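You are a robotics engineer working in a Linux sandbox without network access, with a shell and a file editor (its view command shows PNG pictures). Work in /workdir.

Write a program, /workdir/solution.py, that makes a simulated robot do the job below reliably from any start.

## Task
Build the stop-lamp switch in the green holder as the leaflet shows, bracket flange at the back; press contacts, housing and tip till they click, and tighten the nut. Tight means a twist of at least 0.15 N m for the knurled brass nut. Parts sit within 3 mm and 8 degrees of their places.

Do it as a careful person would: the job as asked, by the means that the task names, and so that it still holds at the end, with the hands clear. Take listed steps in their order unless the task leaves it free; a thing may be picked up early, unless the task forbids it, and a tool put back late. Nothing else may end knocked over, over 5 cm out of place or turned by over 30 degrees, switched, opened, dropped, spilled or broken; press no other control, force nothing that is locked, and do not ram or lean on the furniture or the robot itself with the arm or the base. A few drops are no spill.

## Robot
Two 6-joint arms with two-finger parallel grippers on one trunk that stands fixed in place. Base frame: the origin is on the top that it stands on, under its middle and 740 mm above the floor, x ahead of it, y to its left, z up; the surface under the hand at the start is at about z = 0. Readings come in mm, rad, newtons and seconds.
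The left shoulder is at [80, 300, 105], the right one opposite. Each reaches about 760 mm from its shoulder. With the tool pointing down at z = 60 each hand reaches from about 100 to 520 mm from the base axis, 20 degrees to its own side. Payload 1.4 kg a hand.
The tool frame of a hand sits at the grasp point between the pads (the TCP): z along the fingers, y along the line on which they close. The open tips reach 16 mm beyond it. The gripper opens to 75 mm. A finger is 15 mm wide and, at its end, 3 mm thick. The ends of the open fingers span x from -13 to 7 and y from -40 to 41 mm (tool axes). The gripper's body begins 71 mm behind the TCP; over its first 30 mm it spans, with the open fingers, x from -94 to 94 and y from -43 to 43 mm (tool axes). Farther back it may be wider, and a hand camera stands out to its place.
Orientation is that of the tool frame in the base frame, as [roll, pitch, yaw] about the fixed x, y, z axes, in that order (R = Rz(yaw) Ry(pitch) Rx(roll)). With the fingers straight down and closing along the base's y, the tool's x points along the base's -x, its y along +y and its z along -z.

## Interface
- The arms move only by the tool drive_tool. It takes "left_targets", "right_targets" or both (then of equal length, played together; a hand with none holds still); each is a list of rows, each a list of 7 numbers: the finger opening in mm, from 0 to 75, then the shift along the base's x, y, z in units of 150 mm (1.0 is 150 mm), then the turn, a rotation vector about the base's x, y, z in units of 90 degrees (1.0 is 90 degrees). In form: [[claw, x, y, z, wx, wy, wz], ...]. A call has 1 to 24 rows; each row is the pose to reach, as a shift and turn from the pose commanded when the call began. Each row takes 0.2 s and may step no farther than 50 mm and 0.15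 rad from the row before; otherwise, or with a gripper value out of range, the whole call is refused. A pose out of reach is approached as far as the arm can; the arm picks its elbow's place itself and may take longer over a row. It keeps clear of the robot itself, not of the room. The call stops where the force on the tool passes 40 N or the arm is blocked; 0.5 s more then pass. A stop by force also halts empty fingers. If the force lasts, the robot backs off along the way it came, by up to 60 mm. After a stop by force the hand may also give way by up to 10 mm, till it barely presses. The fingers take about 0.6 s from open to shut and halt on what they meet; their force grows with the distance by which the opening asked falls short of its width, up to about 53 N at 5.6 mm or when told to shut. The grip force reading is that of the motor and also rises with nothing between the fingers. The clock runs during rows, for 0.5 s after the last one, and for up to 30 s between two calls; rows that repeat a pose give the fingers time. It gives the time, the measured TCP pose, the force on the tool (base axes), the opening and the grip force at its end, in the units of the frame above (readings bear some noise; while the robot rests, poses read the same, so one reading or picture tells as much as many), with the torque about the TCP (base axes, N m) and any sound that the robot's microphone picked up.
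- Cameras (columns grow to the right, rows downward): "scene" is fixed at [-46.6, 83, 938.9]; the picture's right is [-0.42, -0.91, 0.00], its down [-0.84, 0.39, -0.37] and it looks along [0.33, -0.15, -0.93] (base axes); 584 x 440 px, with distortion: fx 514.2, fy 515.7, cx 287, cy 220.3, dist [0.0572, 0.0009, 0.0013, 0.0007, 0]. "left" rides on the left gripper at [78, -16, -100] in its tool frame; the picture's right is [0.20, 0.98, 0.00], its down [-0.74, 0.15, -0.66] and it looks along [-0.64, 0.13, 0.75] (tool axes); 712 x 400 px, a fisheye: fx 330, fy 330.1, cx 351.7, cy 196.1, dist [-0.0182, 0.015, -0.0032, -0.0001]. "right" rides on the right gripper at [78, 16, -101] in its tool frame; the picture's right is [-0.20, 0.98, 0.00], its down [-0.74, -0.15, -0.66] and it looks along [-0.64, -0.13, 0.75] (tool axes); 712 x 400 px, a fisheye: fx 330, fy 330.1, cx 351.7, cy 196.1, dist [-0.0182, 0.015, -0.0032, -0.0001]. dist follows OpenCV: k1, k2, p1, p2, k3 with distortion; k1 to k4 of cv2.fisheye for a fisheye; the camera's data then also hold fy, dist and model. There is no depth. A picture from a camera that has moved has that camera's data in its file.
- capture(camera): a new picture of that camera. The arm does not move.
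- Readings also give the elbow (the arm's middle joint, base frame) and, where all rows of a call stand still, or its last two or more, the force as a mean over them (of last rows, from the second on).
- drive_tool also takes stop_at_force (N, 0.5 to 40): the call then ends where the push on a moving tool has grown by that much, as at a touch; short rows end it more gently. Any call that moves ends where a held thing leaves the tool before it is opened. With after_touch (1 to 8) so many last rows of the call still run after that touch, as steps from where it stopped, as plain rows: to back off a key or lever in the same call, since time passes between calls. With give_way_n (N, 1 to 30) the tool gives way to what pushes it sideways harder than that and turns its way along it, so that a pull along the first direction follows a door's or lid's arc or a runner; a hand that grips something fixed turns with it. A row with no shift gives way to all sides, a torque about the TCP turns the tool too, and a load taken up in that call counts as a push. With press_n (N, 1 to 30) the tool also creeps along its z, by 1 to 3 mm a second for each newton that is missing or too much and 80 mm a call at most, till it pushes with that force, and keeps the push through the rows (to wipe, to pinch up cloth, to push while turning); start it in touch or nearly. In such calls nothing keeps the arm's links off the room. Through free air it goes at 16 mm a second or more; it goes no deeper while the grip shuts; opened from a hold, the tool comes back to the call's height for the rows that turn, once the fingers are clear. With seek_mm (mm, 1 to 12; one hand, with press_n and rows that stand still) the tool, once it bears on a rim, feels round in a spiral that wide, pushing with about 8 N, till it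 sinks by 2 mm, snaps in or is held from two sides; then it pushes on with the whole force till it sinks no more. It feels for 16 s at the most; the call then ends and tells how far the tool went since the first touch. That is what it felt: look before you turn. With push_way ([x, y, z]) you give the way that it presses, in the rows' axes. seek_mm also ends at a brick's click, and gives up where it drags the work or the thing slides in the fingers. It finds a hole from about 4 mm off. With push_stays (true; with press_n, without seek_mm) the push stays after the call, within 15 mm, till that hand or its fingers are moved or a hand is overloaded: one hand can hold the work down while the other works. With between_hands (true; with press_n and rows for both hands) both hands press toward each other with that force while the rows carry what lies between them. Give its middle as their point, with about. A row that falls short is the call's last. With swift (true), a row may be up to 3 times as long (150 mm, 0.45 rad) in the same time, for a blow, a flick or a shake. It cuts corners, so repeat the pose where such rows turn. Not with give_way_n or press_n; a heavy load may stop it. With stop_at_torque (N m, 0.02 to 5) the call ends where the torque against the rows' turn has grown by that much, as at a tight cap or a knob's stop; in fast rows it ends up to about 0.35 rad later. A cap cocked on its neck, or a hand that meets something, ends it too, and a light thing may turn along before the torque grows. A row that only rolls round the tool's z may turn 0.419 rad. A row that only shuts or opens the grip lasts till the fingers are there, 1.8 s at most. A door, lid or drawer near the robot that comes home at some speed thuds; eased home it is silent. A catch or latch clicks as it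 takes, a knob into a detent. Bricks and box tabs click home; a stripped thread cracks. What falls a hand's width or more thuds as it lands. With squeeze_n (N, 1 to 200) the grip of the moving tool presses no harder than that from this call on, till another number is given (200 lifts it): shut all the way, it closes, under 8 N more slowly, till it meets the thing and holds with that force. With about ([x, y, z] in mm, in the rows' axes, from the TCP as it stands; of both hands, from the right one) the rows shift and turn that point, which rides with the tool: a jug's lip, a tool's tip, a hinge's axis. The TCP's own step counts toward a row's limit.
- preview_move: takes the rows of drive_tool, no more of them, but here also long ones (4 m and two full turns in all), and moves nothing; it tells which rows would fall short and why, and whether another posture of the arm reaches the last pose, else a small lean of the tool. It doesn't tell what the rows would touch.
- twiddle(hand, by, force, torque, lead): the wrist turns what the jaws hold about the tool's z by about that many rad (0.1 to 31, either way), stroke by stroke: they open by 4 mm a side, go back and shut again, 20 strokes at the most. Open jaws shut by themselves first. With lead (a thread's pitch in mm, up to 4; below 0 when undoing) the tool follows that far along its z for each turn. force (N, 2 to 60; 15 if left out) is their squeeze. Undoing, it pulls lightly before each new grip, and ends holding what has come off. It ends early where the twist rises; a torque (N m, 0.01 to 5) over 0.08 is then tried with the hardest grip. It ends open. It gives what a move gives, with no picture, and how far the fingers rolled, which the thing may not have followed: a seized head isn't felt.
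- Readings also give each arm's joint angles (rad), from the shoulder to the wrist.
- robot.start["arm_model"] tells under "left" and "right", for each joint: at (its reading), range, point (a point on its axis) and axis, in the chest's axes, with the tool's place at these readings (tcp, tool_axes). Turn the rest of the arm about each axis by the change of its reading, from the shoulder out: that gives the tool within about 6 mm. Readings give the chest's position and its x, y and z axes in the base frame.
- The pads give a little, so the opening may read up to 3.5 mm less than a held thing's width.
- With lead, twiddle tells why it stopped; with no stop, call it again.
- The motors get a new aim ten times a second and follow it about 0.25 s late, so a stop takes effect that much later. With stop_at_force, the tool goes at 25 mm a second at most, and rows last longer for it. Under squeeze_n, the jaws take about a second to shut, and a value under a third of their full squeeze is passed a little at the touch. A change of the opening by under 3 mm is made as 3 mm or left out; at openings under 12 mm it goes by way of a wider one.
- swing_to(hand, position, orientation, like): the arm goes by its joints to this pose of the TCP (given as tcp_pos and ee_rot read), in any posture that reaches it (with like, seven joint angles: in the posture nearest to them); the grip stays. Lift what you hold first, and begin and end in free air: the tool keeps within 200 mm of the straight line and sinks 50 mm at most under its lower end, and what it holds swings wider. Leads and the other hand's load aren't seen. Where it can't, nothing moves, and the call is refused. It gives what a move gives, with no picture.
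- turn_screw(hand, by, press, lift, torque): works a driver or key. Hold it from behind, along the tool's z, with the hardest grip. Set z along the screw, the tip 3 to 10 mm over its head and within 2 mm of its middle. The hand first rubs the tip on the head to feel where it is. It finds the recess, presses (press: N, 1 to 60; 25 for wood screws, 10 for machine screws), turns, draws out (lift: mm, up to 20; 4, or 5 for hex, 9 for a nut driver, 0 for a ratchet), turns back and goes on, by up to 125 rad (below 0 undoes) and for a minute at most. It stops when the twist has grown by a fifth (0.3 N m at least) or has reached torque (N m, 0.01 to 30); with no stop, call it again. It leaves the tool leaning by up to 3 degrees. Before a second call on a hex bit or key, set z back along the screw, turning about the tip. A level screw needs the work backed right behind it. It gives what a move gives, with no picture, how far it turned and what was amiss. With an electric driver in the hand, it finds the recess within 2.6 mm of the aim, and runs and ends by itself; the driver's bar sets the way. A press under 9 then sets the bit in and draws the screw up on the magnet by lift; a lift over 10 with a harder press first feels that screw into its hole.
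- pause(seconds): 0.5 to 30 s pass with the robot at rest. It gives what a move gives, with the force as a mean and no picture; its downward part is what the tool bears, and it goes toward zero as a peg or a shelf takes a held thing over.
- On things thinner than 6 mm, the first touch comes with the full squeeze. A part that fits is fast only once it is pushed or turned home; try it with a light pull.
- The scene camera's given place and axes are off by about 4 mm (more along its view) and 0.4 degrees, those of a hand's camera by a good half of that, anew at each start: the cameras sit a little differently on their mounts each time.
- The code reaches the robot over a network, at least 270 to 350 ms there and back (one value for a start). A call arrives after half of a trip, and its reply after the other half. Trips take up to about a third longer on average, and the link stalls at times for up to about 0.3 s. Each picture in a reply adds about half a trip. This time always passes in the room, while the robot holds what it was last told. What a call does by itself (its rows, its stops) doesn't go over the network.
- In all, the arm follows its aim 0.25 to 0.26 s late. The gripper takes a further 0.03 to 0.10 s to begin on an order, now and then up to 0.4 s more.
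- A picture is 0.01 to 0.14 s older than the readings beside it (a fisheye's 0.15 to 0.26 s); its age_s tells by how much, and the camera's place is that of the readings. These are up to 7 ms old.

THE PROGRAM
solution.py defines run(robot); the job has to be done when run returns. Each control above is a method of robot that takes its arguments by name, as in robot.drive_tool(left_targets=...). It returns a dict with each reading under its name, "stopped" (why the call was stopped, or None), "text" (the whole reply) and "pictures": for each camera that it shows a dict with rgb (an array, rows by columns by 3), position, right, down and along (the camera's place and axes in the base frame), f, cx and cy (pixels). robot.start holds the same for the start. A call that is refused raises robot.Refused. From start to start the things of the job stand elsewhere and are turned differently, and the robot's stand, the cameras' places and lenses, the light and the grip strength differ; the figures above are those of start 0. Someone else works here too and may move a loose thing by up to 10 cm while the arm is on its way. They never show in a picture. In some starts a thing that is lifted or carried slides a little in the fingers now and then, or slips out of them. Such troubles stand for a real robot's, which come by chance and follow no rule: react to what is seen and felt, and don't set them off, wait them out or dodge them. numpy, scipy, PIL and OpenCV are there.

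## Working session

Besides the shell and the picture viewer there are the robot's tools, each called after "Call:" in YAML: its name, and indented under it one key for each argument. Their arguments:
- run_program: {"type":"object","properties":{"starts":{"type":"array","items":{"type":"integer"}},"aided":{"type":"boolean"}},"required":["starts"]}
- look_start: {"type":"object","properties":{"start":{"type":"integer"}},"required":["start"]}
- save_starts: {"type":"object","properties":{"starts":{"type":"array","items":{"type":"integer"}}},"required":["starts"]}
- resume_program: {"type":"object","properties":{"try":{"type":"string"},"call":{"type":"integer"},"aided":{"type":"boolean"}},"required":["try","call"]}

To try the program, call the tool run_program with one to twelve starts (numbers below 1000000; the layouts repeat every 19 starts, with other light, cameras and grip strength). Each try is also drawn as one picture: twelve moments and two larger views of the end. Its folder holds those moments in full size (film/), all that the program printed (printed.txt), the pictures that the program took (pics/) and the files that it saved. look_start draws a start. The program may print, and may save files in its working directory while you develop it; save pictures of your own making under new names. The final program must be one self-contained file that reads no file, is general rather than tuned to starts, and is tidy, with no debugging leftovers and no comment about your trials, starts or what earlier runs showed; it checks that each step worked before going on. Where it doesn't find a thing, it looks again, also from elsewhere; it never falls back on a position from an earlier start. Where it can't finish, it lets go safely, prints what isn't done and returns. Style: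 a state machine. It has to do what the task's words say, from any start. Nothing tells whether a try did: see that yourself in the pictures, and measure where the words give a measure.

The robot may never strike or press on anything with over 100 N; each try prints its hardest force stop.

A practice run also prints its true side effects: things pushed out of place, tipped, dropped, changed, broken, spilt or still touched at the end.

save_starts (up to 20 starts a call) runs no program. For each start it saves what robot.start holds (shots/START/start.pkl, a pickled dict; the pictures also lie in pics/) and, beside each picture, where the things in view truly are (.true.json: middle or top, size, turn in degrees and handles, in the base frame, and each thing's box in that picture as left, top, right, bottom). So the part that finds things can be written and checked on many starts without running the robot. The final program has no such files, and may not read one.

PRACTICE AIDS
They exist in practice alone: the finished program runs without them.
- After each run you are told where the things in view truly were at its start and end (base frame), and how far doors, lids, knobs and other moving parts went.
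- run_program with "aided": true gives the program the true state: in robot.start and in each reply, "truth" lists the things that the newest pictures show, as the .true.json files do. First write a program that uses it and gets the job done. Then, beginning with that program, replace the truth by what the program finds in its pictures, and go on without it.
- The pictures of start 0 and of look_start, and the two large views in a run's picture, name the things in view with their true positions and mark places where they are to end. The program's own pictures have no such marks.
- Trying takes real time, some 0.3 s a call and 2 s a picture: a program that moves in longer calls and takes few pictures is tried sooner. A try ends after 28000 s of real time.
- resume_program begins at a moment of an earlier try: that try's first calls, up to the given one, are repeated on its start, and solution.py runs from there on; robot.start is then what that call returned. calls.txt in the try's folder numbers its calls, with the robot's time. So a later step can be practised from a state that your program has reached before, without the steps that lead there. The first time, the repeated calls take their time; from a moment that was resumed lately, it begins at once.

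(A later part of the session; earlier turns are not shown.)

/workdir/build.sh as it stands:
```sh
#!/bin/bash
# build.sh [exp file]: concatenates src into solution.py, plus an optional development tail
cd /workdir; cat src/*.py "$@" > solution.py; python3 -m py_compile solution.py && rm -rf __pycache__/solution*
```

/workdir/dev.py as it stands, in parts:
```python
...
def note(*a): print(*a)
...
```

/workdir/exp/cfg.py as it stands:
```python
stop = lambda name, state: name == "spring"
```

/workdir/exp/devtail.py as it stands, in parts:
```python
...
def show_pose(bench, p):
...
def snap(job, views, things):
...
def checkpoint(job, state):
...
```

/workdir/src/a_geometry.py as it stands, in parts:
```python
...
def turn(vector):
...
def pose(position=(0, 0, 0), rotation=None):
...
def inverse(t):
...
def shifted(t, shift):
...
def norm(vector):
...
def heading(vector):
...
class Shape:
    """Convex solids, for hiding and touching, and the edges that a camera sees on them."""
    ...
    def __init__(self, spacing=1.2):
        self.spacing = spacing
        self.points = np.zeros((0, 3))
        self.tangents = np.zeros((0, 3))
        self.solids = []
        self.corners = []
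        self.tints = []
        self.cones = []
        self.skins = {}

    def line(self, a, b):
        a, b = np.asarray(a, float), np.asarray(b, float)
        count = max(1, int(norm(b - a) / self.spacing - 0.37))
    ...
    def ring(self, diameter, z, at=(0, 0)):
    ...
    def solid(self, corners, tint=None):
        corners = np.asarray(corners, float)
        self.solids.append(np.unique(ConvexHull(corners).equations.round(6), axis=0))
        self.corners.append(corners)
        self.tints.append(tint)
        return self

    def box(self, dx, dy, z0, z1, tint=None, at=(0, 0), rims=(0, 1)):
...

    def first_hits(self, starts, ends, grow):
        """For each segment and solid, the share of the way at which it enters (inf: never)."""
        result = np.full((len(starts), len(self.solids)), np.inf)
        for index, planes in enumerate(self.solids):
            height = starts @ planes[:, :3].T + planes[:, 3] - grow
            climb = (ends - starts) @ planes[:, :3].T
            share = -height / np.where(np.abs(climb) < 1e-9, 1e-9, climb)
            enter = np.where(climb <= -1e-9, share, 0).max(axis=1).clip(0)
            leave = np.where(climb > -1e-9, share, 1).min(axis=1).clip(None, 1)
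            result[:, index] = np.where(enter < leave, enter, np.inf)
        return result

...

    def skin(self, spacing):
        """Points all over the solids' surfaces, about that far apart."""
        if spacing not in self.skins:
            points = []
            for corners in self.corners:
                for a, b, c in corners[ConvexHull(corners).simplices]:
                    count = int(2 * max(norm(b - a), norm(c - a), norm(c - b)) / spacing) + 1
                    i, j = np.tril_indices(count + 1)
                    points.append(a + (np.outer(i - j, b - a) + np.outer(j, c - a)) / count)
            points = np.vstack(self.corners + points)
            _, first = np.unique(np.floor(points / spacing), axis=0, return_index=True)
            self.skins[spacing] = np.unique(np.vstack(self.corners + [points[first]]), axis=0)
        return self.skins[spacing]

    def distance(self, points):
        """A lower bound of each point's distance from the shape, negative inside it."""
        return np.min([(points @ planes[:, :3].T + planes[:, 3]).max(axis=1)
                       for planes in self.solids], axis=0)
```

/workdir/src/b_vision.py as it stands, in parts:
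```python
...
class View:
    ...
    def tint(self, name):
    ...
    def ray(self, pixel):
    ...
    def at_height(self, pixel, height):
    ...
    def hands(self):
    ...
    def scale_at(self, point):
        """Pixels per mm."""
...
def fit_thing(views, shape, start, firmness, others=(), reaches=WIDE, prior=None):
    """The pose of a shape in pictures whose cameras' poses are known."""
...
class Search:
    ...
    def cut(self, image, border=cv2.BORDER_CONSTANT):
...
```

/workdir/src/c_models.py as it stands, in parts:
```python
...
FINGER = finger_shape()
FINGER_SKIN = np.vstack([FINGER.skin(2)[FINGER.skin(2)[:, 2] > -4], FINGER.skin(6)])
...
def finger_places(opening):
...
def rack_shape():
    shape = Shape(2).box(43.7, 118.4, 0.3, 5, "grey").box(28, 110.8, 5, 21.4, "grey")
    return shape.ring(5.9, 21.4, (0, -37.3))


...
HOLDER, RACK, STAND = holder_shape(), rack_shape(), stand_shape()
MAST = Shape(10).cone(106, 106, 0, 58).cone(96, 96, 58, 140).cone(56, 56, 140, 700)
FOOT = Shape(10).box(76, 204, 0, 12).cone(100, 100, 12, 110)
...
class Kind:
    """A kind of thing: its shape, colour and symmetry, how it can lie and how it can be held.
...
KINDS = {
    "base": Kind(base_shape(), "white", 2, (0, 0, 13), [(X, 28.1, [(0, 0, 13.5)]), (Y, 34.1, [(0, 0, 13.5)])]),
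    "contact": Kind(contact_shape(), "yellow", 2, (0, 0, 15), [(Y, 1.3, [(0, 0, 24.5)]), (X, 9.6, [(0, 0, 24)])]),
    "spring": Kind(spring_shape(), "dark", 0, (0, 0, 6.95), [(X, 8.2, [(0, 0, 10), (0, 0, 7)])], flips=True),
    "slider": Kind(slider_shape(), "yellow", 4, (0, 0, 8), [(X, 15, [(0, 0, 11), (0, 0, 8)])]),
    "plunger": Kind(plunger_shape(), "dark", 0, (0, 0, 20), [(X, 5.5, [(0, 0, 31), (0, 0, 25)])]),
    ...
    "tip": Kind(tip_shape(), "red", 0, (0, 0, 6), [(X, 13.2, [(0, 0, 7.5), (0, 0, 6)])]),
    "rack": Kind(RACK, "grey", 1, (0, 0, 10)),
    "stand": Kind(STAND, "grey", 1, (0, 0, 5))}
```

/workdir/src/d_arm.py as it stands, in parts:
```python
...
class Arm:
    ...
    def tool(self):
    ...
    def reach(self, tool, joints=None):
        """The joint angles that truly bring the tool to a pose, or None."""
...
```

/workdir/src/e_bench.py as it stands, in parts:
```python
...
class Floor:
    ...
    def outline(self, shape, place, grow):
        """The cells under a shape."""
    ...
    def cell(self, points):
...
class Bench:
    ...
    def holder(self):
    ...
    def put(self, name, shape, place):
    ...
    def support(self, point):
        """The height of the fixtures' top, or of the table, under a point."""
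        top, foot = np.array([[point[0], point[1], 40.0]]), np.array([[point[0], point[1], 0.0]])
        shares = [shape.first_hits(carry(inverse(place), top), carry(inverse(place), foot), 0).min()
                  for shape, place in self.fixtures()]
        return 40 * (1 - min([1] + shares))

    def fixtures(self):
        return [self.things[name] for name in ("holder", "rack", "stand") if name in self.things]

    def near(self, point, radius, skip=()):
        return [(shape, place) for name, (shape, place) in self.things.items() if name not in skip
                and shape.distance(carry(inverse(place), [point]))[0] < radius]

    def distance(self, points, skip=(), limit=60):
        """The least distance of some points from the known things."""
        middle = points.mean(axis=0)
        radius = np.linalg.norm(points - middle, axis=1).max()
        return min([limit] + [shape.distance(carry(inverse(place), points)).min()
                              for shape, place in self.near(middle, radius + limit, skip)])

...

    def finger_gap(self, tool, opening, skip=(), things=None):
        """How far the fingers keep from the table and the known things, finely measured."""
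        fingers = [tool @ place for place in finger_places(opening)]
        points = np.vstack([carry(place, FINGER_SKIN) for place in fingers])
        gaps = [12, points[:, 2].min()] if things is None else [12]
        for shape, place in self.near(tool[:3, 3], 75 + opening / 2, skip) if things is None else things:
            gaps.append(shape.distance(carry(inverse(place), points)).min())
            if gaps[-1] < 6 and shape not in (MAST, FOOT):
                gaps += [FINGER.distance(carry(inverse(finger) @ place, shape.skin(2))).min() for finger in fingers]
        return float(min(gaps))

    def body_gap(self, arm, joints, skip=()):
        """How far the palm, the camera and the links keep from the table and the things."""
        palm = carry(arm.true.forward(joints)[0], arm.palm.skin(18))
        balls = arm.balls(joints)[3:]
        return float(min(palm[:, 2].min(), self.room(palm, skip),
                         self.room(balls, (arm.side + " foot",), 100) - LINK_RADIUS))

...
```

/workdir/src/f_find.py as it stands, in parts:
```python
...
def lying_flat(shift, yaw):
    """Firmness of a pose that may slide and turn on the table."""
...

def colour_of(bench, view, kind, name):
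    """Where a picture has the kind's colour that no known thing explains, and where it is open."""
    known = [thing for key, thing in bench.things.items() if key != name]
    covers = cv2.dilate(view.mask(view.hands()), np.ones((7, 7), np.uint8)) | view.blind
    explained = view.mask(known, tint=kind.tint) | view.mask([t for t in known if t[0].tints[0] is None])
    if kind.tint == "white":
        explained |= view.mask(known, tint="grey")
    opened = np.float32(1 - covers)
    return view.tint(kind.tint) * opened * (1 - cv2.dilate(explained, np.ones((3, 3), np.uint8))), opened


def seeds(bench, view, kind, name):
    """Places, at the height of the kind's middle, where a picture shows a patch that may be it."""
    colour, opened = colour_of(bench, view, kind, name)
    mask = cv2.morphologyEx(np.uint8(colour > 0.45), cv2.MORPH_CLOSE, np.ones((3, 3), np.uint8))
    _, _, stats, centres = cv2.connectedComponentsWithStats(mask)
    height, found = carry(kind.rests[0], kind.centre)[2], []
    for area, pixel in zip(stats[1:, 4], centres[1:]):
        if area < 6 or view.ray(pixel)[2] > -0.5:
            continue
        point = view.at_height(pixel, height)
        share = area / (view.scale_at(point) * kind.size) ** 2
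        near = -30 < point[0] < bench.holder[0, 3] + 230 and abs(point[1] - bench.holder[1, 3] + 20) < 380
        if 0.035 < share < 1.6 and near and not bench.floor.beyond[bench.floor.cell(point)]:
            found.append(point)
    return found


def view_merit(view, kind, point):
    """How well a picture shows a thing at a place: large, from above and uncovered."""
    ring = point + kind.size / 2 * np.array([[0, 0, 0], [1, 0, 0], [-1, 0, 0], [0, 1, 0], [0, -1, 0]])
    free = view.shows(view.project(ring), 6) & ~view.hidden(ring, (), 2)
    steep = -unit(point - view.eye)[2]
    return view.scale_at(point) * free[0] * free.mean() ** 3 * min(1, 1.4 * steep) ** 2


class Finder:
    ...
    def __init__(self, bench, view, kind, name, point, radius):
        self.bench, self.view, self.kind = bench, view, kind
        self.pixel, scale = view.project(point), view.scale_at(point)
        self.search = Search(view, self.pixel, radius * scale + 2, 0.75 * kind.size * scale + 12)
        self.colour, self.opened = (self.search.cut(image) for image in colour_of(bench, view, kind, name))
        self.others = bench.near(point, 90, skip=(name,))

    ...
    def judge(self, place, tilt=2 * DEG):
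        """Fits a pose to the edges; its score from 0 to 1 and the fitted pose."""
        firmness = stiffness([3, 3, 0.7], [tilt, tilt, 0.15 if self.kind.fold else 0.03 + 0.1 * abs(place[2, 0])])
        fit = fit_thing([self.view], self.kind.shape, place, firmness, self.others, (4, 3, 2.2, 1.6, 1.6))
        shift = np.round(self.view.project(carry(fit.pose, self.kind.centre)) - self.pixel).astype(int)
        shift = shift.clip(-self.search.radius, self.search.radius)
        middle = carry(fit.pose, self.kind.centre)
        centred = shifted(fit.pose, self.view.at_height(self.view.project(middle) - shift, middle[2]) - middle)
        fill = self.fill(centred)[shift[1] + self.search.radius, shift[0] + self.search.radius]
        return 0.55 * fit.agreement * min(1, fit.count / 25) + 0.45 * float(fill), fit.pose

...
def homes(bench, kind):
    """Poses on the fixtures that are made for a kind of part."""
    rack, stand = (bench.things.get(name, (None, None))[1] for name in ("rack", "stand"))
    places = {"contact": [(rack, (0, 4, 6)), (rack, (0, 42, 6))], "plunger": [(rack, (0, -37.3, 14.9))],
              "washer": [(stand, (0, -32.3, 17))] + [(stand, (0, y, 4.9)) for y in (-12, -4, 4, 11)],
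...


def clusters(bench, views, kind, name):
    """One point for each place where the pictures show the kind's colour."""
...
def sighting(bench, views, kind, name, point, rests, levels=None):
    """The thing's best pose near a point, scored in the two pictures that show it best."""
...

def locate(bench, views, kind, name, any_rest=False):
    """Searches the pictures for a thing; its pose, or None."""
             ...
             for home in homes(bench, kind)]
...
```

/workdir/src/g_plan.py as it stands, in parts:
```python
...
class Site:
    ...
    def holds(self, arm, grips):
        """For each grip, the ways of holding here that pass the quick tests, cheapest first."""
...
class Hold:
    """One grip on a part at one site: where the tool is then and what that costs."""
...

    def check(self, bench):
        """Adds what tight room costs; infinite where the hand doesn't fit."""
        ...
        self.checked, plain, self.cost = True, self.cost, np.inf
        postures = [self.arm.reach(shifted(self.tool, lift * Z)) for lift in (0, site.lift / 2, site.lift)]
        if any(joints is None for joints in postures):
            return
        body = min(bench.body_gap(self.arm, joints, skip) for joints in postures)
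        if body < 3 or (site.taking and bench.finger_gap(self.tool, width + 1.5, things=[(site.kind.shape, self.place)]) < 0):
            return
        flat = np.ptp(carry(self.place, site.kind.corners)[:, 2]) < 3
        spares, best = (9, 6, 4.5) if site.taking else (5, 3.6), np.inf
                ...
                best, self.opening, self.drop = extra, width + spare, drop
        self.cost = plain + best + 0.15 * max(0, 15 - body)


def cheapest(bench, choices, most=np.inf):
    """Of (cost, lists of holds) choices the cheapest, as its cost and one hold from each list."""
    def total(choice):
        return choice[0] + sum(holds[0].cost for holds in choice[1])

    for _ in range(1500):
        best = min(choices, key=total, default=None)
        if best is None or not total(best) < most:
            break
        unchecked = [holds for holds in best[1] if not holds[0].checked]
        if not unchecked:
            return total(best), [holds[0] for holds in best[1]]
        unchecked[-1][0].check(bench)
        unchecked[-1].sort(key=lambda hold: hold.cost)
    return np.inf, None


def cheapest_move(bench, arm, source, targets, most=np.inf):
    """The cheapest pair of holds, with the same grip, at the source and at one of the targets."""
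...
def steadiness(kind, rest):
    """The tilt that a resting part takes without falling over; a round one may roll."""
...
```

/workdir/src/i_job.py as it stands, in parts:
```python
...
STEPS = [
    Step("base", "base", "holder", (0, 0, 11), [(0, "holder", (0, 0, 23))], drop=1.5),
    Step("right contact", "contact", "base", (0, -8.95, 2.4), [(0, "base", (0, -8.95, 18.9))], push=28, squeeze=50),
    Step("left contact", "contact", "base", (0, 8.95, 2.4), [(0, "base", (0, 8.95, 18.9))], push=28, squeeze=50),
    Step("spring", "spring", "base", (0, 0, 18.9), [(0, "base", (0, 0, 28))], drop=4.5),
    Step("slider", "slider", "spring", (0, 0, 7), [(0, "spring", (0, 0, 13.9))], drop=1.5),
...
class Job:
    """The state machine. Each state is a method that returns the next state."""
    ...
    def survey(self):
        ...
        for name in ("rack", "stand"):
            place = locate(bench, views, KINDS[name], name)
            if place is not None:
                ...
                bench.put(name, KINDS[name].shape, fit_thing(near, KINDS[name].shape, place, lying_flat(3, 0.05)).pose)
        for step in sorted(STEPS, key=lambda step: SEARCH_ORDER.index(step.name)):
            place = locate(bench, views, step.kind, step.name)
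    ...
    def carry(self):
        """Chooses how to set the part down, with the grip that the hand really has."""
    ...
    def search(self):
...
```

```bash
cd /workdir && cat > ed.py <<'EOF'
def sub(f,a,b,c=1):
    f='/workdir/src/'+f if '/' not in f else f
    s=open(f).read(); assert a in s,(f,a); open(f,'w').write(s.replace(a,b,c))
def between(f,a,b,new):
    f='/workdir/src/'+f if '/' not in f else f
    s=open(f).read(); i=s.index(a); j=s.index(b,i+1) if b else len(s); open(f,'w').write(s[:i]+new+s[j:])
EOF
python3 - <<'EOF'
from ed import *
sub('c_models.py','''    shape = Shape(2).box(43.7, 118.4, 0.3, 5, "grey").box(28, 110.8, 5, 21.4, "grey")
    return shape.ring(5.9, 21.4, (0, -37.3))''','''    return Shape(2).box(43.7, 118.4, 0.3, 5, "grey").box(28, 110.8, 5, 21.4, "grey")''')
sub('c_models.py','Kind(RACK, "grey", 1,','Kind(RACK, "grey", 2,')
sub('c_models.py','[(Y, 1.3, [(0, 0, 24.5)]), (X, 9.6, [(0, 0, 24)])]','[(X, 9.6, [(0, 0, 24.5)])]')
sub('f_find.py','''[(rack, (0, 4, 6)), (rack, (0, 42, 6))], "plunger": [(rack, (0, -37.3, 14.9))],''','''[(rack, (0, y, 6)) for y in (-42, -4, 4, 42)],
              "plunger": [(rack, (0, y, 14.9)) for y in (-37.3, 37.3)],''')
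between('f_find.py','def colour_of','def view_merit','''def colour_of(bench, view, kind, name):
    """Where a picture has the kind's colour, where it is open, and where known things have it too."""
    known = [thing for key, thing in bench.things.items() if key != name]
    opened = np.float32(1 - (cv2.dilate(view.mask(view.hands()), np.ones((7, 7), np.uint8)) | view.blind))
    alike = view.mask(known, tint=kind.tint) | view.mask([t for t in known if t[0].tints[0] is None])
    if kind.tint == "white":
        alike |= view.mask(known, tint="grey")
    alike = np.float32(cv2.dilate(alike, np.ones((3, 3), np.uint8)))
    return view.tint(kind.tint) * opened * (1 - alike), opened, alike


def seeds(bench, view, kind, name):
    """Places, at the height of the kind's middle, where a picture shows a patch that may be it."""
    colour = colour_of(bench, view, kind, name)[0]
    mask = cv2.morphologyEx(np.uint8(colour > 0.45), cv2.MORPH_CLOSE, np.ones((3, 3), np.uint8))
    _, _, stats, centres = cv2.connectedComponentsWithStats(mask)
    height, found = carry(kind.rests[0], kind.centre)[2], []
    for area, pixel in zip(stats[1:, 4], centres[1:]):
        if area < 6 or view.ray(pixel)[2] > -0.5:
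            continue
        point = view.at_height(pixel, height)
        share = area / (view.scale_at(point) * kind.size) ** 2
        near = -30 < point[0] < bench.holder[0, 3] + 230 and -420 < point[1] - bench.holder[1, 3] < 350
        if 0.035 < share < 1.6 and near and not bench.floor.beyond[bench.floor.cell(point)]:
            found.append(point)
    return found


''')
sub('f_find.py','''        self.colour, self.opened = (self.search.cut(image) for image in colour_of(bench, view, kind, name))
''','''        colour, opened, self.alike = colour_of(bench, view, kind, name)
        self.colour, self.opened = self.search.cut(colour), self.search.cut(opened * (1 - self.alike))
''')
sub('f_find.py','''        return 0.55 * fit.agreement * min(1, fit.count / 25) + 0.45 * float(fill), fit.pose''','''        outline = self.view.mask([(self.kind.shape, fit.pose)])
        share = 0.45 * (1 - (outline * self.alike).sum() / (outline.sum() + 1))
        return float((0.55 * fit.agreement * min(1, fit.count / 25) + share * fill) / (0.6 + 0.89 * share)), fit.pose''')
between('f_find.py','def locate',None,'''def candidates(bench, views, kind, name, rests, levels=None):
    return [sighting(bench, views, kind, name, point, rests, levels) for point in clusters(bench, views, kind, name)]


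def locate_fixture(bench, views, name):
    """The pose of the rack or the stand that best fits all pictures of it, or None."""
    kind, fits = KINDS[name], []
    for score, place in sorted(candidates(bench, views, kind, name, [pose()], [0.0]), key=lambda f: -f[0])[:4]:
        if score > 0.5:
            place = pose(place[:3, 3] * [1, 1, 0], turn(Z * heading(place[:3, 0])))
            near = [view for view in views if view.registered and view_merit(view, kind, place[:3, 3]) > 0.4]
            fits.append(fit_thing(near, kind.shape, place, lying_flat(4, 0.05), bench.near(place[:3, 3], 150)))
    note("fixture", name, [(round(f.agreement, 2), f.count, show_pose(bench, f.pose)) for f in fits])  # dev
    fit = max(fits, key=lambda f: f.agreement, default=None)
    return fit.pose if fit is not None and fit.agreement > 0.45 else None


def locate(bench, views, kind, name, any_rest=False):
    """Searches the pictures for a part; its pose, or None."""
    twins = [place[:3, 3] for key, (shape, place) in bench.things.items() if key != name and shape is kind.shape]

    def ranked(found):
        return sorted((f for f in found if f[0] > 0 and all(norm(f[1][:3, 3] - twin) > 8 for twin in twins)),
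                      key=lambda f: -f[0])

    found = ranked(sighting(bench, views, kind, name, carry(home, kind.centre), [pose()], [home[2, 3]])
                   for home in homes(bench, kind))
    if not found or found[0][0] < 0.68:
        rests = [rest for rest in kind.rests if steadiness(kind, rest) > 0.09] if any_rest else kind.rests[:1]
        found = ranked(found + candidates(bench, views, kind, name, rests))
    note("locate", name, len(found), [(round(s, 2), show_pose(bench, p)) for s, p in found[:3]])  # dev
    return found[0][1] if found and found[0][0] > 0.55 else None
''')
between('i_job.py','''            place = locate(bench, views, KINDS[name], name)''','''        for step in sorted(STEPS''','''            place = locate_fixture(bench, views, name)
            if place is not None:
                bench.put(name, KINDS[name].shape, place)
''')
sub('g_plan.py','''        return choice[0] + sum(holds[0].cost for holds in choice[1])
''','''        return choice[0] + sum(holds[0].rank() for holds in choice[1])
''')
sub('g_plan.py','''        unchecked[-1].sort(key=lambda hold: hold.cost)''','''        unchecked[-1].sort(key=Hold.rank)''')
sub('g_plan.py','''    def check(self, bench):''','''    def rank(self):
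        return self.cost + (0 if self.checked else 0.6)

    def check(self, bench):''')
between('g_plan.py','''        postures = [self.arm.reach(shifted(self.tool, lift * Z))''','''        flat = np.ptp''','''        if site.taking and bench.finger_gap(self.tool, width + 1.5, things=[(site.kind.shape, self.place)]) < 0:
            return
''')
sub('g_plan.py','''        self.cost = plain + best + 0.15 * max(0, 15 - body)
''','''        postures = [self.arm.reach(shifted(self.tool, lift * Z)) for lift in (0, site.lift / 2, site.lift)
                    if np.isfinite(best)]
        if postures and all(joints is not None for joints in postures):
            body = min(bench.body_gap(self.arm, joints, skip) for joints in postures)
            self.cost = plain + best + 0.15 * max(0, 15 - body) if body > 3 else np.inf
''')
between('e_bench.py','    def finger_gap','    def body_gap','''    def finger_gap(self, tool, opening, skip=(), things=None):
        """How far the fingers keep from the table and the known things, finely measured."""
        fingers = [tool @ place for place in finger_places(opening)]
        points = np.vstack([carry(place, FINGER_SKIN) for place in fingers])
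        least = min(8, points[:, 2].min()) if things is None else 8
        for shape, place in self.near(tool[:3, 3], 75 + opening / 2, skip) if things is None else things:
            local = carry(inverse(place), points)
            local = local[((local > shape.low - 8) & (local < shape.high + 8)).all(axis=1)]
            apart = shape.distance(local).min() if len(local) else 8
            if apart < least + 3 and shape not in (MAST, FOOT):
                skin = shape.skin(2)
                skin = skin[((skin > local.min(axis=0) - 8) & (skin < local.max(axis=0) + 8)).all(axis=1)] if len(local) else skin
                apart = min([apart] + [FINGER.distance(carry(inverse(finger) @ place, skin)).min(initial=8) for finger in fingers])
            least = min(least, apart)
        return float(least)

''')
sub('a_geometry.py','''        self.skins = {}

''','''        self.skins = {}
        self.low, self.high = np.full(3, np.inf), np.full(3, -np.inf)

''')
sub('a_geometry.py','''        self.tints.append(tint)
''','''        self.tints.append(tint)
        self.low, self.high = np.minimum(self.low, corners.min(axis=0)), np.maximum(self.high, corners.max(axis=0))
''')
between('e_bench.py','    def near(self','    def distance(self, points, skip','''    def near(self, point, radius, skip=()):
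        """The things that come within about a radius of a point."""
        found = []
        for name, (shape, place) in self.things.items():
            local = (point - place[:3, 3]) @ place[:3, :3]
            if name not in skip and norm(local - local.clip(shape.low, shape.high)) < radius:
                found.append((shape, place))
        return found

''')
EOF
python3 -m cProfile -o /tmp/p.out t.py 0 2>&1 | cut -c1-250; python3 -c "
import pstats;pstats.Stats('/tmp/p.out').sort_stats('cumtime').print_stats(32)" | cut -c1-140 | tail -36
```

```text
fixture rack [(0.81, 3266, '<-55.1 133.7 -0.1 t0 y0>'), (0.58, 3002, '<-55.1 145.7 -0.1 t0 y0>'), (0.24, 2678, '<-55.9 -137.2 -0.0 t0 y2>'), (0.24, 2679, '<-57.1 -137.0 -0.0 t0 y-0>')]
fixture stand [(0.76, 2899, '<-54.6 -134.6 -0.0 t0 y-0>'), (0.76, 2899, '<-54.6 -134.6 -0.0 t0 y-0>')]
locate housing 1 [(0.82, '<-19.5 -240.1 0.0 t0 y89>')]
locate tip 1 [(0.85, '<109.7 -192.3 -0.1 t1 y-0>')]
locate base 23 [(0.85, '<7.4 122.1 -0.1 t0 y42>'), (0.51, '<19.1 -3.5 0.0 t1 y-0>'), (0.49, '<78.0 302.0 -0.1 t2 y119>')]
locate right contact 4 [(0.8, '<-54.9 138.5 5.9 t0 y1>'), (0.77, '<-55.0 138.8 5.9 t0 y0>'), (0.72, '<-55.1 178.4 5.9 t0 y-0>')]
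locate left contact 3 [(0.72, '<-55.1 178.4 5.9 t0 y-0>'), (0.32, '<-44.0 83.4 5.8 t0 y90>'), (0.24, '<-47.7 134.1 5.9 t0 y109>')]
locate slider 9 [(0.78, '<31.0 -61.9 0.3 t0 y49>'), (0.41, '<-168.6 -228.2 -0.0 t0 y40>'), (0.4, '<-101.6 -40.5 0.0 t1 y17>')]
locate bracket 5 [(0.8, '<-99.3 -34.0 7.9 t34 y109>'), (0.34, '<-164.1 -227.4 7.7 t34 y70>'), (0.23, '<-47.7 -105.3 28.0 t1 y2>')]
locate nut 8 [(0.76, '<-163.4 -228.3 -0.2 t1 y-0>'), (0.28, '<-100.6 -35.9 0.0 t0 y-0>'), (0.15, '<-107.0 -11.0 0.0 t0 y-0>')]
locate plunger 32 [(0.78, '<-21.7 66.1 0.0 t0 y-0>'), (0.32, '<-25.5 12.9 -0.0 t1 y-0>'), (0.31, '<166.2 -134.6 -0.0 t0 y-0>')]
locate spring 100 [(0.74, '<-5.8 55.8 -0.2 t0 y-0>'), (0.42, '<-61.7 296.8 -0.2 t0 y-0>'), (0.42, '<20.5 37.0 -0.2 t0 y-0>')]
locate washer 5 [(0.92, '<-52.5 -142.8 4.7 t0 y-0>'), (0.92, '<-52.5 -142.8 4.7 t0 y-0>'), (0.92, '<-52.5 -142.8 4.8 t0 y-0>')]
survey 34.21647930145264
plan 1.41 {right <7.4 122.1 -0.1 t0 y42> c0.0 lean0 close42 w28.1 open37.1 drop0.0 tip[ 0.  -0.8 11. ]} {right <0.0 0.0 11.0 t0 y180> c1.0 lean0 close-180 w28.1 open33.1 drop1.5 tip[ 0.  -0.8 11. ]}
    base 0.7
plan 0.02 {right <-54.9 138.5 5.9 t0 y-179> c0.0 lean0 close-179 w9.6 open18.6 drop0.0 tip[ 0.  -0.8 20. ]} {right <-0.0 -9.0 13.4 t0 y180> c0.0 lean0 close-180 w9.6 open14.6 drop0.0 tip[ 0.  -0.8 20. ]}
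    right contact 0.1
plan 0.36 {right <-55.1 178.4 5.9 t0 y180> c0.1 lean7 close180 w9.6 open18.6 drop0.0 tip[ 0.  -1.4 20.1]} {right <-0.0 8.9 13.4 t0 y180> c0.3 lean8 close-180 w9.6 open14.6 drop0.0 tip[ 0.  -1.4 20.1]}
    left contact 0.1
plan 2.73 {right <-5.8 55.8 -0.2 t0 y90> c0.4 lean0 close90 w8.2 open17.2 drop0.0 tip[ 0.  -0.8  9.1]} {right <-0.0 -0.0 29.9 t0 y180> c0.8 lean0 close-180 w8.2 open13.2 drop3.0 tip[ 0.  -0.8  9.1]}
    spring 36.3
plan 0.6 {right <31.0 -61.9 0.3 t0 y139> c0.6 lean0 close139 w15.0 open24.0 drop0.0 tip[ 0.  -0.8  6.5]} {right <-0.0 -0.0 36.9 t0 y90> c0.0 lean0 close90 w15.0 open20.0 drop0.0 tip[ 0.  -0.8  6.5]}
    slider 0.1
plan 0.0 {right <-21.7 66.1 0.0 t0 y120> c0.0 lean0 close120 w5.5 open14.5 drop0.0 tip[ 0.  -0.8 26.5]} {right <-0.0 -0.0 46.3 t0 y30> c0.0 lean0 close30 w5.5 open10.5 drop0.0 tip[ 0.  -0.8 26.5]}
    plunger 0.4
plan 0.11 {right <-19.5 -240.1 0.0 t0 y89> c0.0 lean0 close89 w28.2 open37.2 drop0.0 tip[ 0.  -0.8 20.5]} {right <-0.0 -0.0 25.4 t0 y180> c0.1 lean0 close-180 w28.2 open33.2 drop0.0 tip[ 0.  -0.8 20.5]}
    housing 0.1
plan 4.05 {right <-99.3 -34.0 7.9 t34 y109> c1.1 lean27 close-161 w26.0 open35.0 drop0.0 tip[15.7  0.   0. ]} {right <-0.0 -0.0 60.3 t0 y-0> c1.4 lean8 close90 w26.0 open31.0 drop1.5 tip[15.7  0.   0. ]}
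    bracket 1.1
plan 3.2 {right <-52.5 -142.8 4.7 t0 y-0> c1.3 lean0 close0 w23.8 open32.8 drop0.0 tip[ 0.  -0.8  0.1]} {right <-0.0 -0.0 62.3 t0 y30> c0.4 lean0 close30 w23.8 open28.8 drop2.0 tip[ 0.  -0.8  0.1]}
    washer 29.2
plan 0.88 {right <-163.4 -228.3 -0.2 t1 y45> c0.9 lean1 close45 w23.9 open32.9 drop0.0 tip[ 0.  -0.8  1.5]} {right <-0.0 -0.0 74.9 t0 y30> c0.0 lean0 close30 w23.9 open28.9 drop0.0 tip[ 0.  -0.8  1.5]}
    nut 0.8
plan 0.4 {right <109.7 -192.3 -0.1 t1 y45> c0.0 lean1 close45 w13.2 open22.2 drop0.0 tip[ 0.  -0.8  5. ]} {right <-0.0 -0.0 80.3 t0 y30> c0.0 lean0 close30 w13.2 open18.2 drop0.0 tip[ 0.  -0.8  5. ]}
    tip 1.1

   ncalls  tottime  percall  cumtime  percall filename:lineno(function)
    521/1    0.006    0.000  107.998  107.998 {built-in method builtins.exec}
        1    0.002    0.002  107.998  107.998 t.py:1(<module>)
       11    0.012    0.001   70.014    6.365 /workdir/src/i_job.py:110(plan)
       11    0.001    0.000   69.994    6.363 /workdir/src/g_plan.py:97(cheapest_move)
       11    0.015    0.001   67.786    6.162 /workdir/src/g_plan.py:80(cheapest)
     1537    0.185    0.000   67.067    0.044 /workdir/src/g_plan.py:51(check)
498082/259423    0.226    0.000   65.548    0.000 {built-in method builtins.min}
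    20842    5.740    0.000   59.950    0.003 /workdir/src/e_bench.py:131(finger_gap)
    25860    0.045    0.000   49.087    0.002 /workdir/src/g_plan.py:64(<genexpr>)
   222029    9.042    0.000   36.784    0.000 /workdir/src/a_geometry.py:215(distance)
  1741346   35.660    0.000   35.660    0.000 {method 'reduce' of 'numpy.ufunc' objects}
        1    0.000    0.000   34.216   34.216 /workdir/src/i_job.py:81(survey)
      210    0.011    0.000   30.304    0.144 /workdir/src/f_find.py:179(sighting)
       10    0.002    0.000   29.872    2.987 /workdir/src/f_find.py:192(candidates)
   675951    0.350    0.000   28.152    0.000 {method 'max' of 'numpy.ndarray' objects}
      210    0.021    0.000   22.271    0.106 /workdir/src/f_find.py:138(best)
       11    0.000    0.000   21.774    1.979 /workdir/src/f_find.py:209(locate)
     1579    0.037    0.000   13.835    0.009 /workdir/src/f_find.py:119(slide)
     2115    0.008    0.000   12.641    0.006 /workdir/src/f_find.py:116(fill)
     2115    0.171    0.000   12.633    0.006 /workdir/src/b_vision.py:292(fill_scores)
        2    0.001    0.000   12.076    6.038 /workdir/src/f_find.py:196(locate_fixture)
     8460    0.083    0.000   11.306    0.001 /workdir/src/b_vision.py:299(<genexpr>)
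     6345   11.223    0.002   11.223    0.002 {matchTemplate}
     4060    0.021    0.000   10.603    0.003 /workdir/src/g_plan.py:67(<genexpr>)
      536    0.107    0.000   10.365    0.019 /workdir/src/f_find.py:125(judge)
      542    0.003    0.000    9.035    0.017 /workdir/src/b_vision.py:217(fit_thing)
      542    0.155    0.000    9.032    0.017 /workdir/src/b_vision.py:200(solve_pose)
230533/227337    0.040    0.000    8.579    0.000 {built-in method builtins.max}
      643    0.003    0.000    8.539    0.013 /workdir/src/f_find.py:147(<genexpr>)
     2614    0.020    0.000    7.776    0.003 /workdir/src/b_vision.py:221(gather)
   485964    5.654    0.000    5.779    0.000 /workdir/src/a_geometry.py:47(carry)
```

```bash
cd /workdir && python3 - <<'EOF'
from ed import *
sub('a_geometry.py','''        return np.min([(points @ planes[:, :3].T + planes[:, 3]).max(axis=1)
                       for planes in self.solids], axis=0)''','''        columns = np.vstack([np.transpose(points), np.ones(len(points))])
        return np.min([(planes @ columns).max(axis=0) for planes in self.solids], axis=0)''')
between('a_geometry.py','    def first_hits','    def skin','''    def first_hits(self, starts, end, grow):
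        """For each segment to a common end, the share of the way at which it enters (inf: never)."""
        result = np.full(len(starts), np.inf)
        columns = np.vstack([np.transpose(starts), np.ones(len(starts))])
        for planes in self.solids:
            height = planes @ columns
            climb = (planes @ np.r_[end, 1])[:, None] - height
            share = (grow - height) / np.where(np.abs(climb) < 1e-9, 1e-9, climb)
            enter = np.where(climb <= -1e-9, share, 0).max(axis=0).clip(0)
            leave = np.where(climb > -1e-9, share, 1).min(axis=0).clip(None, 1)
            result = np.minimum(result, np.where(enter < leave, enter, np.inf))
        return result

    def hides(self, points, eye, grow=-0.08):
        return np.isfinite(self.first_hits(points, eye, grow))

''')
between('e_bench.py','        top, foot = np.array','    def fixtures','''        top, foot = np.array([[point[0], point[1], 40.0]]), np.array([point[0], point[1], 0.0])
        shares = [shape.first_hits(carry(inverse(place), top), carry(inverse(place), foot), 0)[0]
                  for shape, place in self.fixtures()]
        return 40 * (1 - min([1] + shares))

''')
sub('g_plan.py','''    def rank(self):
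        return self.cost + (0 if self.checked else 0.6)
''','''    def rank(self, doubt):
        return self.cost + (0 if self.checked else doubt)
''')
between('g_plan.py','def cheapest(bench','def cheapest_move','''def cheapest(bench, choices, most=np.inf):
    """Of (cost, lists of holds) choices about the cheapest, as its cost and one hold of each list."""
    for checks in range(1200):
        doubt = 0.4 + 0.012 * checks
        live = [(cost + sum(holds[0].rank(doubt) for holds in lists), cost, lists) for cost, lists in choices
                if cost + sum(holds[0].cost for holds in lists) < most]
        if not live:
            break
        total, _, lists = min(live, key=lambda choice: choice[0])
        unchecked = [holds for holds in lists if not holds[0].checked]
        if not unchecked:
            return total, [holds[0] for holds in lists]
        unchecked[-1][0].check(bench)
        unchecked[-1].sort(key=lambda hold: hold.rank(doubt))
    return np.inf, None


''')
EOF
python3 t.py 0 2>&1 | grep -v locate | cut -c1-250
```

```text
fixture rack [(0.81, 3266, '<-55.1 133.7 -0.1 t0 y0>'), (0.58, 3002, '<-55.1 145.7 -0.1 t0 y0>'), (0.24, 2678, '<-55.9 -137.2 -0.0 t0 y2>'), (0.24, 2679, '<-57.1 -137.0 -0.0 t0 y-0>')]
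fixture stand [(0.76, 2899, '<-54.6 -134.6 -0.0 t0 y-0>'), (0.76, 2899, '<-54.6 -134.6 -0.0 t0 y-0>')]
survey 28.93306851387024
plan 1.41 {right <7.4 122.1 -0.1 t0 y42> c0.0 lean0 close42 w28.1 open37.1 drop0.0 tip[ 0.  -0.8 11. ]} {right <0.0 0.0 11.0 t0 y180> c1.0 lean0 close-180 w28.1 open33.1 drop1.5 tip[ 0.  -0.8 11. ]}
    base 0.6
plan 0.02 {right <-54.9 138.5 5.9 t0 y-179> c0.0 lean0 close-179 w9.6 open18.6 drop0.0 tip[ 0.  -0.8 20. ]} {right <-0.0 -9.0 13.4 t0 y180> c0.0 lean0 close-180 w9.6 open14.6 drop0.0 tip[ 0.  -0.8 20. ]}
    right contact 0.0
plan 0.36 {right <-55.1 178.4 5.9 t0 y180> c0.1 lean7 close180 w9.6 open18.6 drop0.0 tip[ 0.  -1.4 20.1]} {right <-0.0 8.9 13.4 t0 y180> c0.3 lean8 close-180 w9.6 open14.6 drop0.0 tip[ 0.  -1.4 20.1]}
    left contact 0.0
plan 3.62 {right <-5.8 55.8 -0.2 t0 y30> c2.0 lean0 close30 w8.2 open14.2 drop0.0 tip[ 0.  -0.8  7.5]} {right <-0.0 -0.0 29.9 t0 y180> c1.2 lean0 close-180 w8.2 open13.2 drop4.5 tip[ 0.  -0.8  7.5]}
    spring 3.3
plan 0.01 {right <31.0 -61.9 0.3 t0 y49> c0.0 lean0 close49 w15.0 open24.0 drop0.0 tip[ 0.  -0.8  6.5]} {right <-0.0 -0.0 36.9 t0 y90> c0.0 lean0 close90 w15.0 open20.0 drop0.0 tip[ 0.  -0.8  6.5]}
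    slider 0.1
plan 0.0 {right <-21.7 66.1 0.0 t0 y120> c0.0 lean0 close120 w5.5 open14.5 drop0.0 tip[ 0.  -0.8 26.5]} {right <-0.0 -0.0 46.3 t0 y30> c0.0 lean0 close30 w5.5 open10.5 drop0.0 tip[ 0.  -0.8 26.5]}
    plunger 0.3
plan 0.11 {right <-19.5 -240.1 0.0 t0 y89> c0.0 lean0 close89 w28.2 open37.2 drop0.0 tip[ 0.  -0.8 20.5]} {right <-0.0 -0.0 25.4 t0 y180> c0.1 lean0 close-180 w28.2 open33.2 drop0.0 tip[ 0.  -0.8 20.5]}
    housing 0.1
plan 4.05 {right <-99.3 -34.0 7.9 t34 y109> c1.1 lean27 close-161 w26.0 open35.0 drop0.0 tip[15.7  0.   0. ]} {right <-0.0 -0.0 60.3 t0 y-0> c1.4 lean8 close90 w26.0 open31.0 drop1.5 tip[15.7  0.   0. ]}
    bracket 0.5
plan 3.2 {right <-52.5 -142.8 4.7 t0 y-0> c1.3 lean0 close0 w23.8 open32.8 drop0.0 tip[ 0.  -0.8  0.1]} {right <-0.0 -0.0 62.3 t0 y30> c0.4 lean0 close30 w23.8 open28.8 drop2.0 tip[ 0.  -0.8  0.1]}
    washer 5.4
plan 0.88 {right <-163.4 -228.3 -0.2 t1 y45> c0.9 lean1 close45 w23.9 open32.9 drop0.0 tip[ 0.  -0.8  1.5]} {right <-0.0 -0.0 74.9 t0 y30> c0.0 lean0 close30 w23.9 open28.9 drop0.0 tip[ 0.  -0.8  1.5]}
    nut 0.5
plan 0.4 {right <109.7 -192.3 -0.1 t1 y45> c0.0 lean1 close45 w13.2 open22.2 drop0.0 tip[ 0.  -0.8  5. ]} {right <-0.0 -0.0 80.3 t0 y30> c0.0 lean0 close30 w13.2 open18.2 drop0.0 tip[ 0.  -0.8  5. ]}
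    tip 0.6
```

```bash
cd /workdir
./build.sh exp/devtail.py
```

```text
(no output)
```

Call:
run_program:
  starts: [0]

```text
start 0: the program ran to its end; ended at 700 s after 367 calls; force stops 0; side effects: sl contact is still touched; picture: runs/007_start0/film.png
truly, at the start (base frame, mm): white terminal base middle [326.0, 42.0, 14.0], turned -48.0 degrees; steel spring middle [312.0, -24.0, 7.0], turned 172.0 degrees; yellow slider middle [349.0, -142.0, 8.0], turned -131.0 degrees; black plunger middle [297.0, -14.0, 20.0], turned -107.0 degrees; pedal bracket middle [216.0, -108.0, 2.0], turned 18.0 degrees; steel washer middle [265.0, -223.0, 6.0], turned -98.0 degrees; blue switch housing middle [300.0, -320.0, 26.0], turned 179.0 degrees; knurled brass nut middle [157.0, -307.0, 5.0], turned -72.0 degrees; red rubber tip middle [428.0, -273.0, 6.0], turned 157.0 degrees; fifth switch plunger middle [405.0, 286.0, 31.0], slid to 0.0 (shut 0.0, open 8.0); white door switch middle [402.0, 287.0, 8.0], turned -20.0 degrees; sixth switch plunger middle [406.0, 225.0, 31.0], slid to 0.0 (shut 0.0, open 8.0); third switch plunger middle [325.0, 286.0, 31.0], slid to 0.0 (shut 0.0, open 8.0); white door switch middle [402.0, 224.0, 8.0], turned 7.0 degrees; white door switch middle [322.0, 287.0, 8.0], turned -20.0 degrees; fourth switch plunger middle [326.0, 224.0, 31.0], slid to 0.0 (shut 0.0, open 8.0)
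truly, at the end (base frame, mm): white terminal base middle [318.0, -80.0, 32.0], turned 90.0 degrees; steel spring middle [312.0, -24.0, 7.0], turned 172.0 degrees; yellow slider middle [349.0, -142.0, 8.0], turned -131.0 degrees; black plunger middle [297.0, -14.0, 20.0], turned -107.0 degrees; pedal bracket middle [216.0, -108.0, 2.0], turned 18.0 degrees; brass contact middle [263.0, 97.0, 20.0], turned -90.0 degrees; brass contact middle [263.0, 60.0, 47.0], turned -90.0 degrees; blue switch housing middle [300.0, -320.0, 26.0], turned 179.0 degrees; red rubber tip middle [428.0, -273.0, 6.0], turned 157.0 degrees; first switch plunger middle [246.0, 289.0, 31.0], slid to 0.0 (shut 0.0, open 8.0); white door switch middle [242.0, 289.0, 8.0], turned 13.0 degrees; third switch plunger middle [325.0, 286.0, 31.0], slid to 0.0 (shut 0.0, open 8.0); white door switch middle [322.0, 287.0, 8.0], turned -20.0 degrees; second switch plunger middle [246.0, 224.0, 31.0], slid to 0.0 (shut 0.0, open 8.0); white door switch middle [242.0, 224.0, 8.0], turned 1.0 degrees; fourth switch plunger middle [326.0, 224.0, 31.0], slid to 0.0 (shut 0.0, open 8.0)
truly, parts that move: fifth switch plunger slides from 0 (shut) to 8 (open) mm: 0 at the start, 0 to 0 on the way, 0 at the end; sixth switch plunger slides from 0 (shut) to 8 (open) mm: 0 at the start, 0 to 0 on the way, 0 at the end; third switch plunger slides from 0 (shut) to 8 (open) mm: 0 at the start, 0 to 0 on the way, 0 at the end; fourth switch plunger slides from 0 (shut) to 8 (open) mm: 0 at the start, 0 to 0 on the way, 0 at the end; first switch plunger slides from 0 (shut) to 8 (open) mm: 0 at the start, 0 to 0 on the way, 0 at the end; second switch plunger slides from 0 (shut) to 8 (open) mm: 0 at the start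, 0 to 0 on the way, 0 at the end
right contact: it didn't come up with the fingers
```

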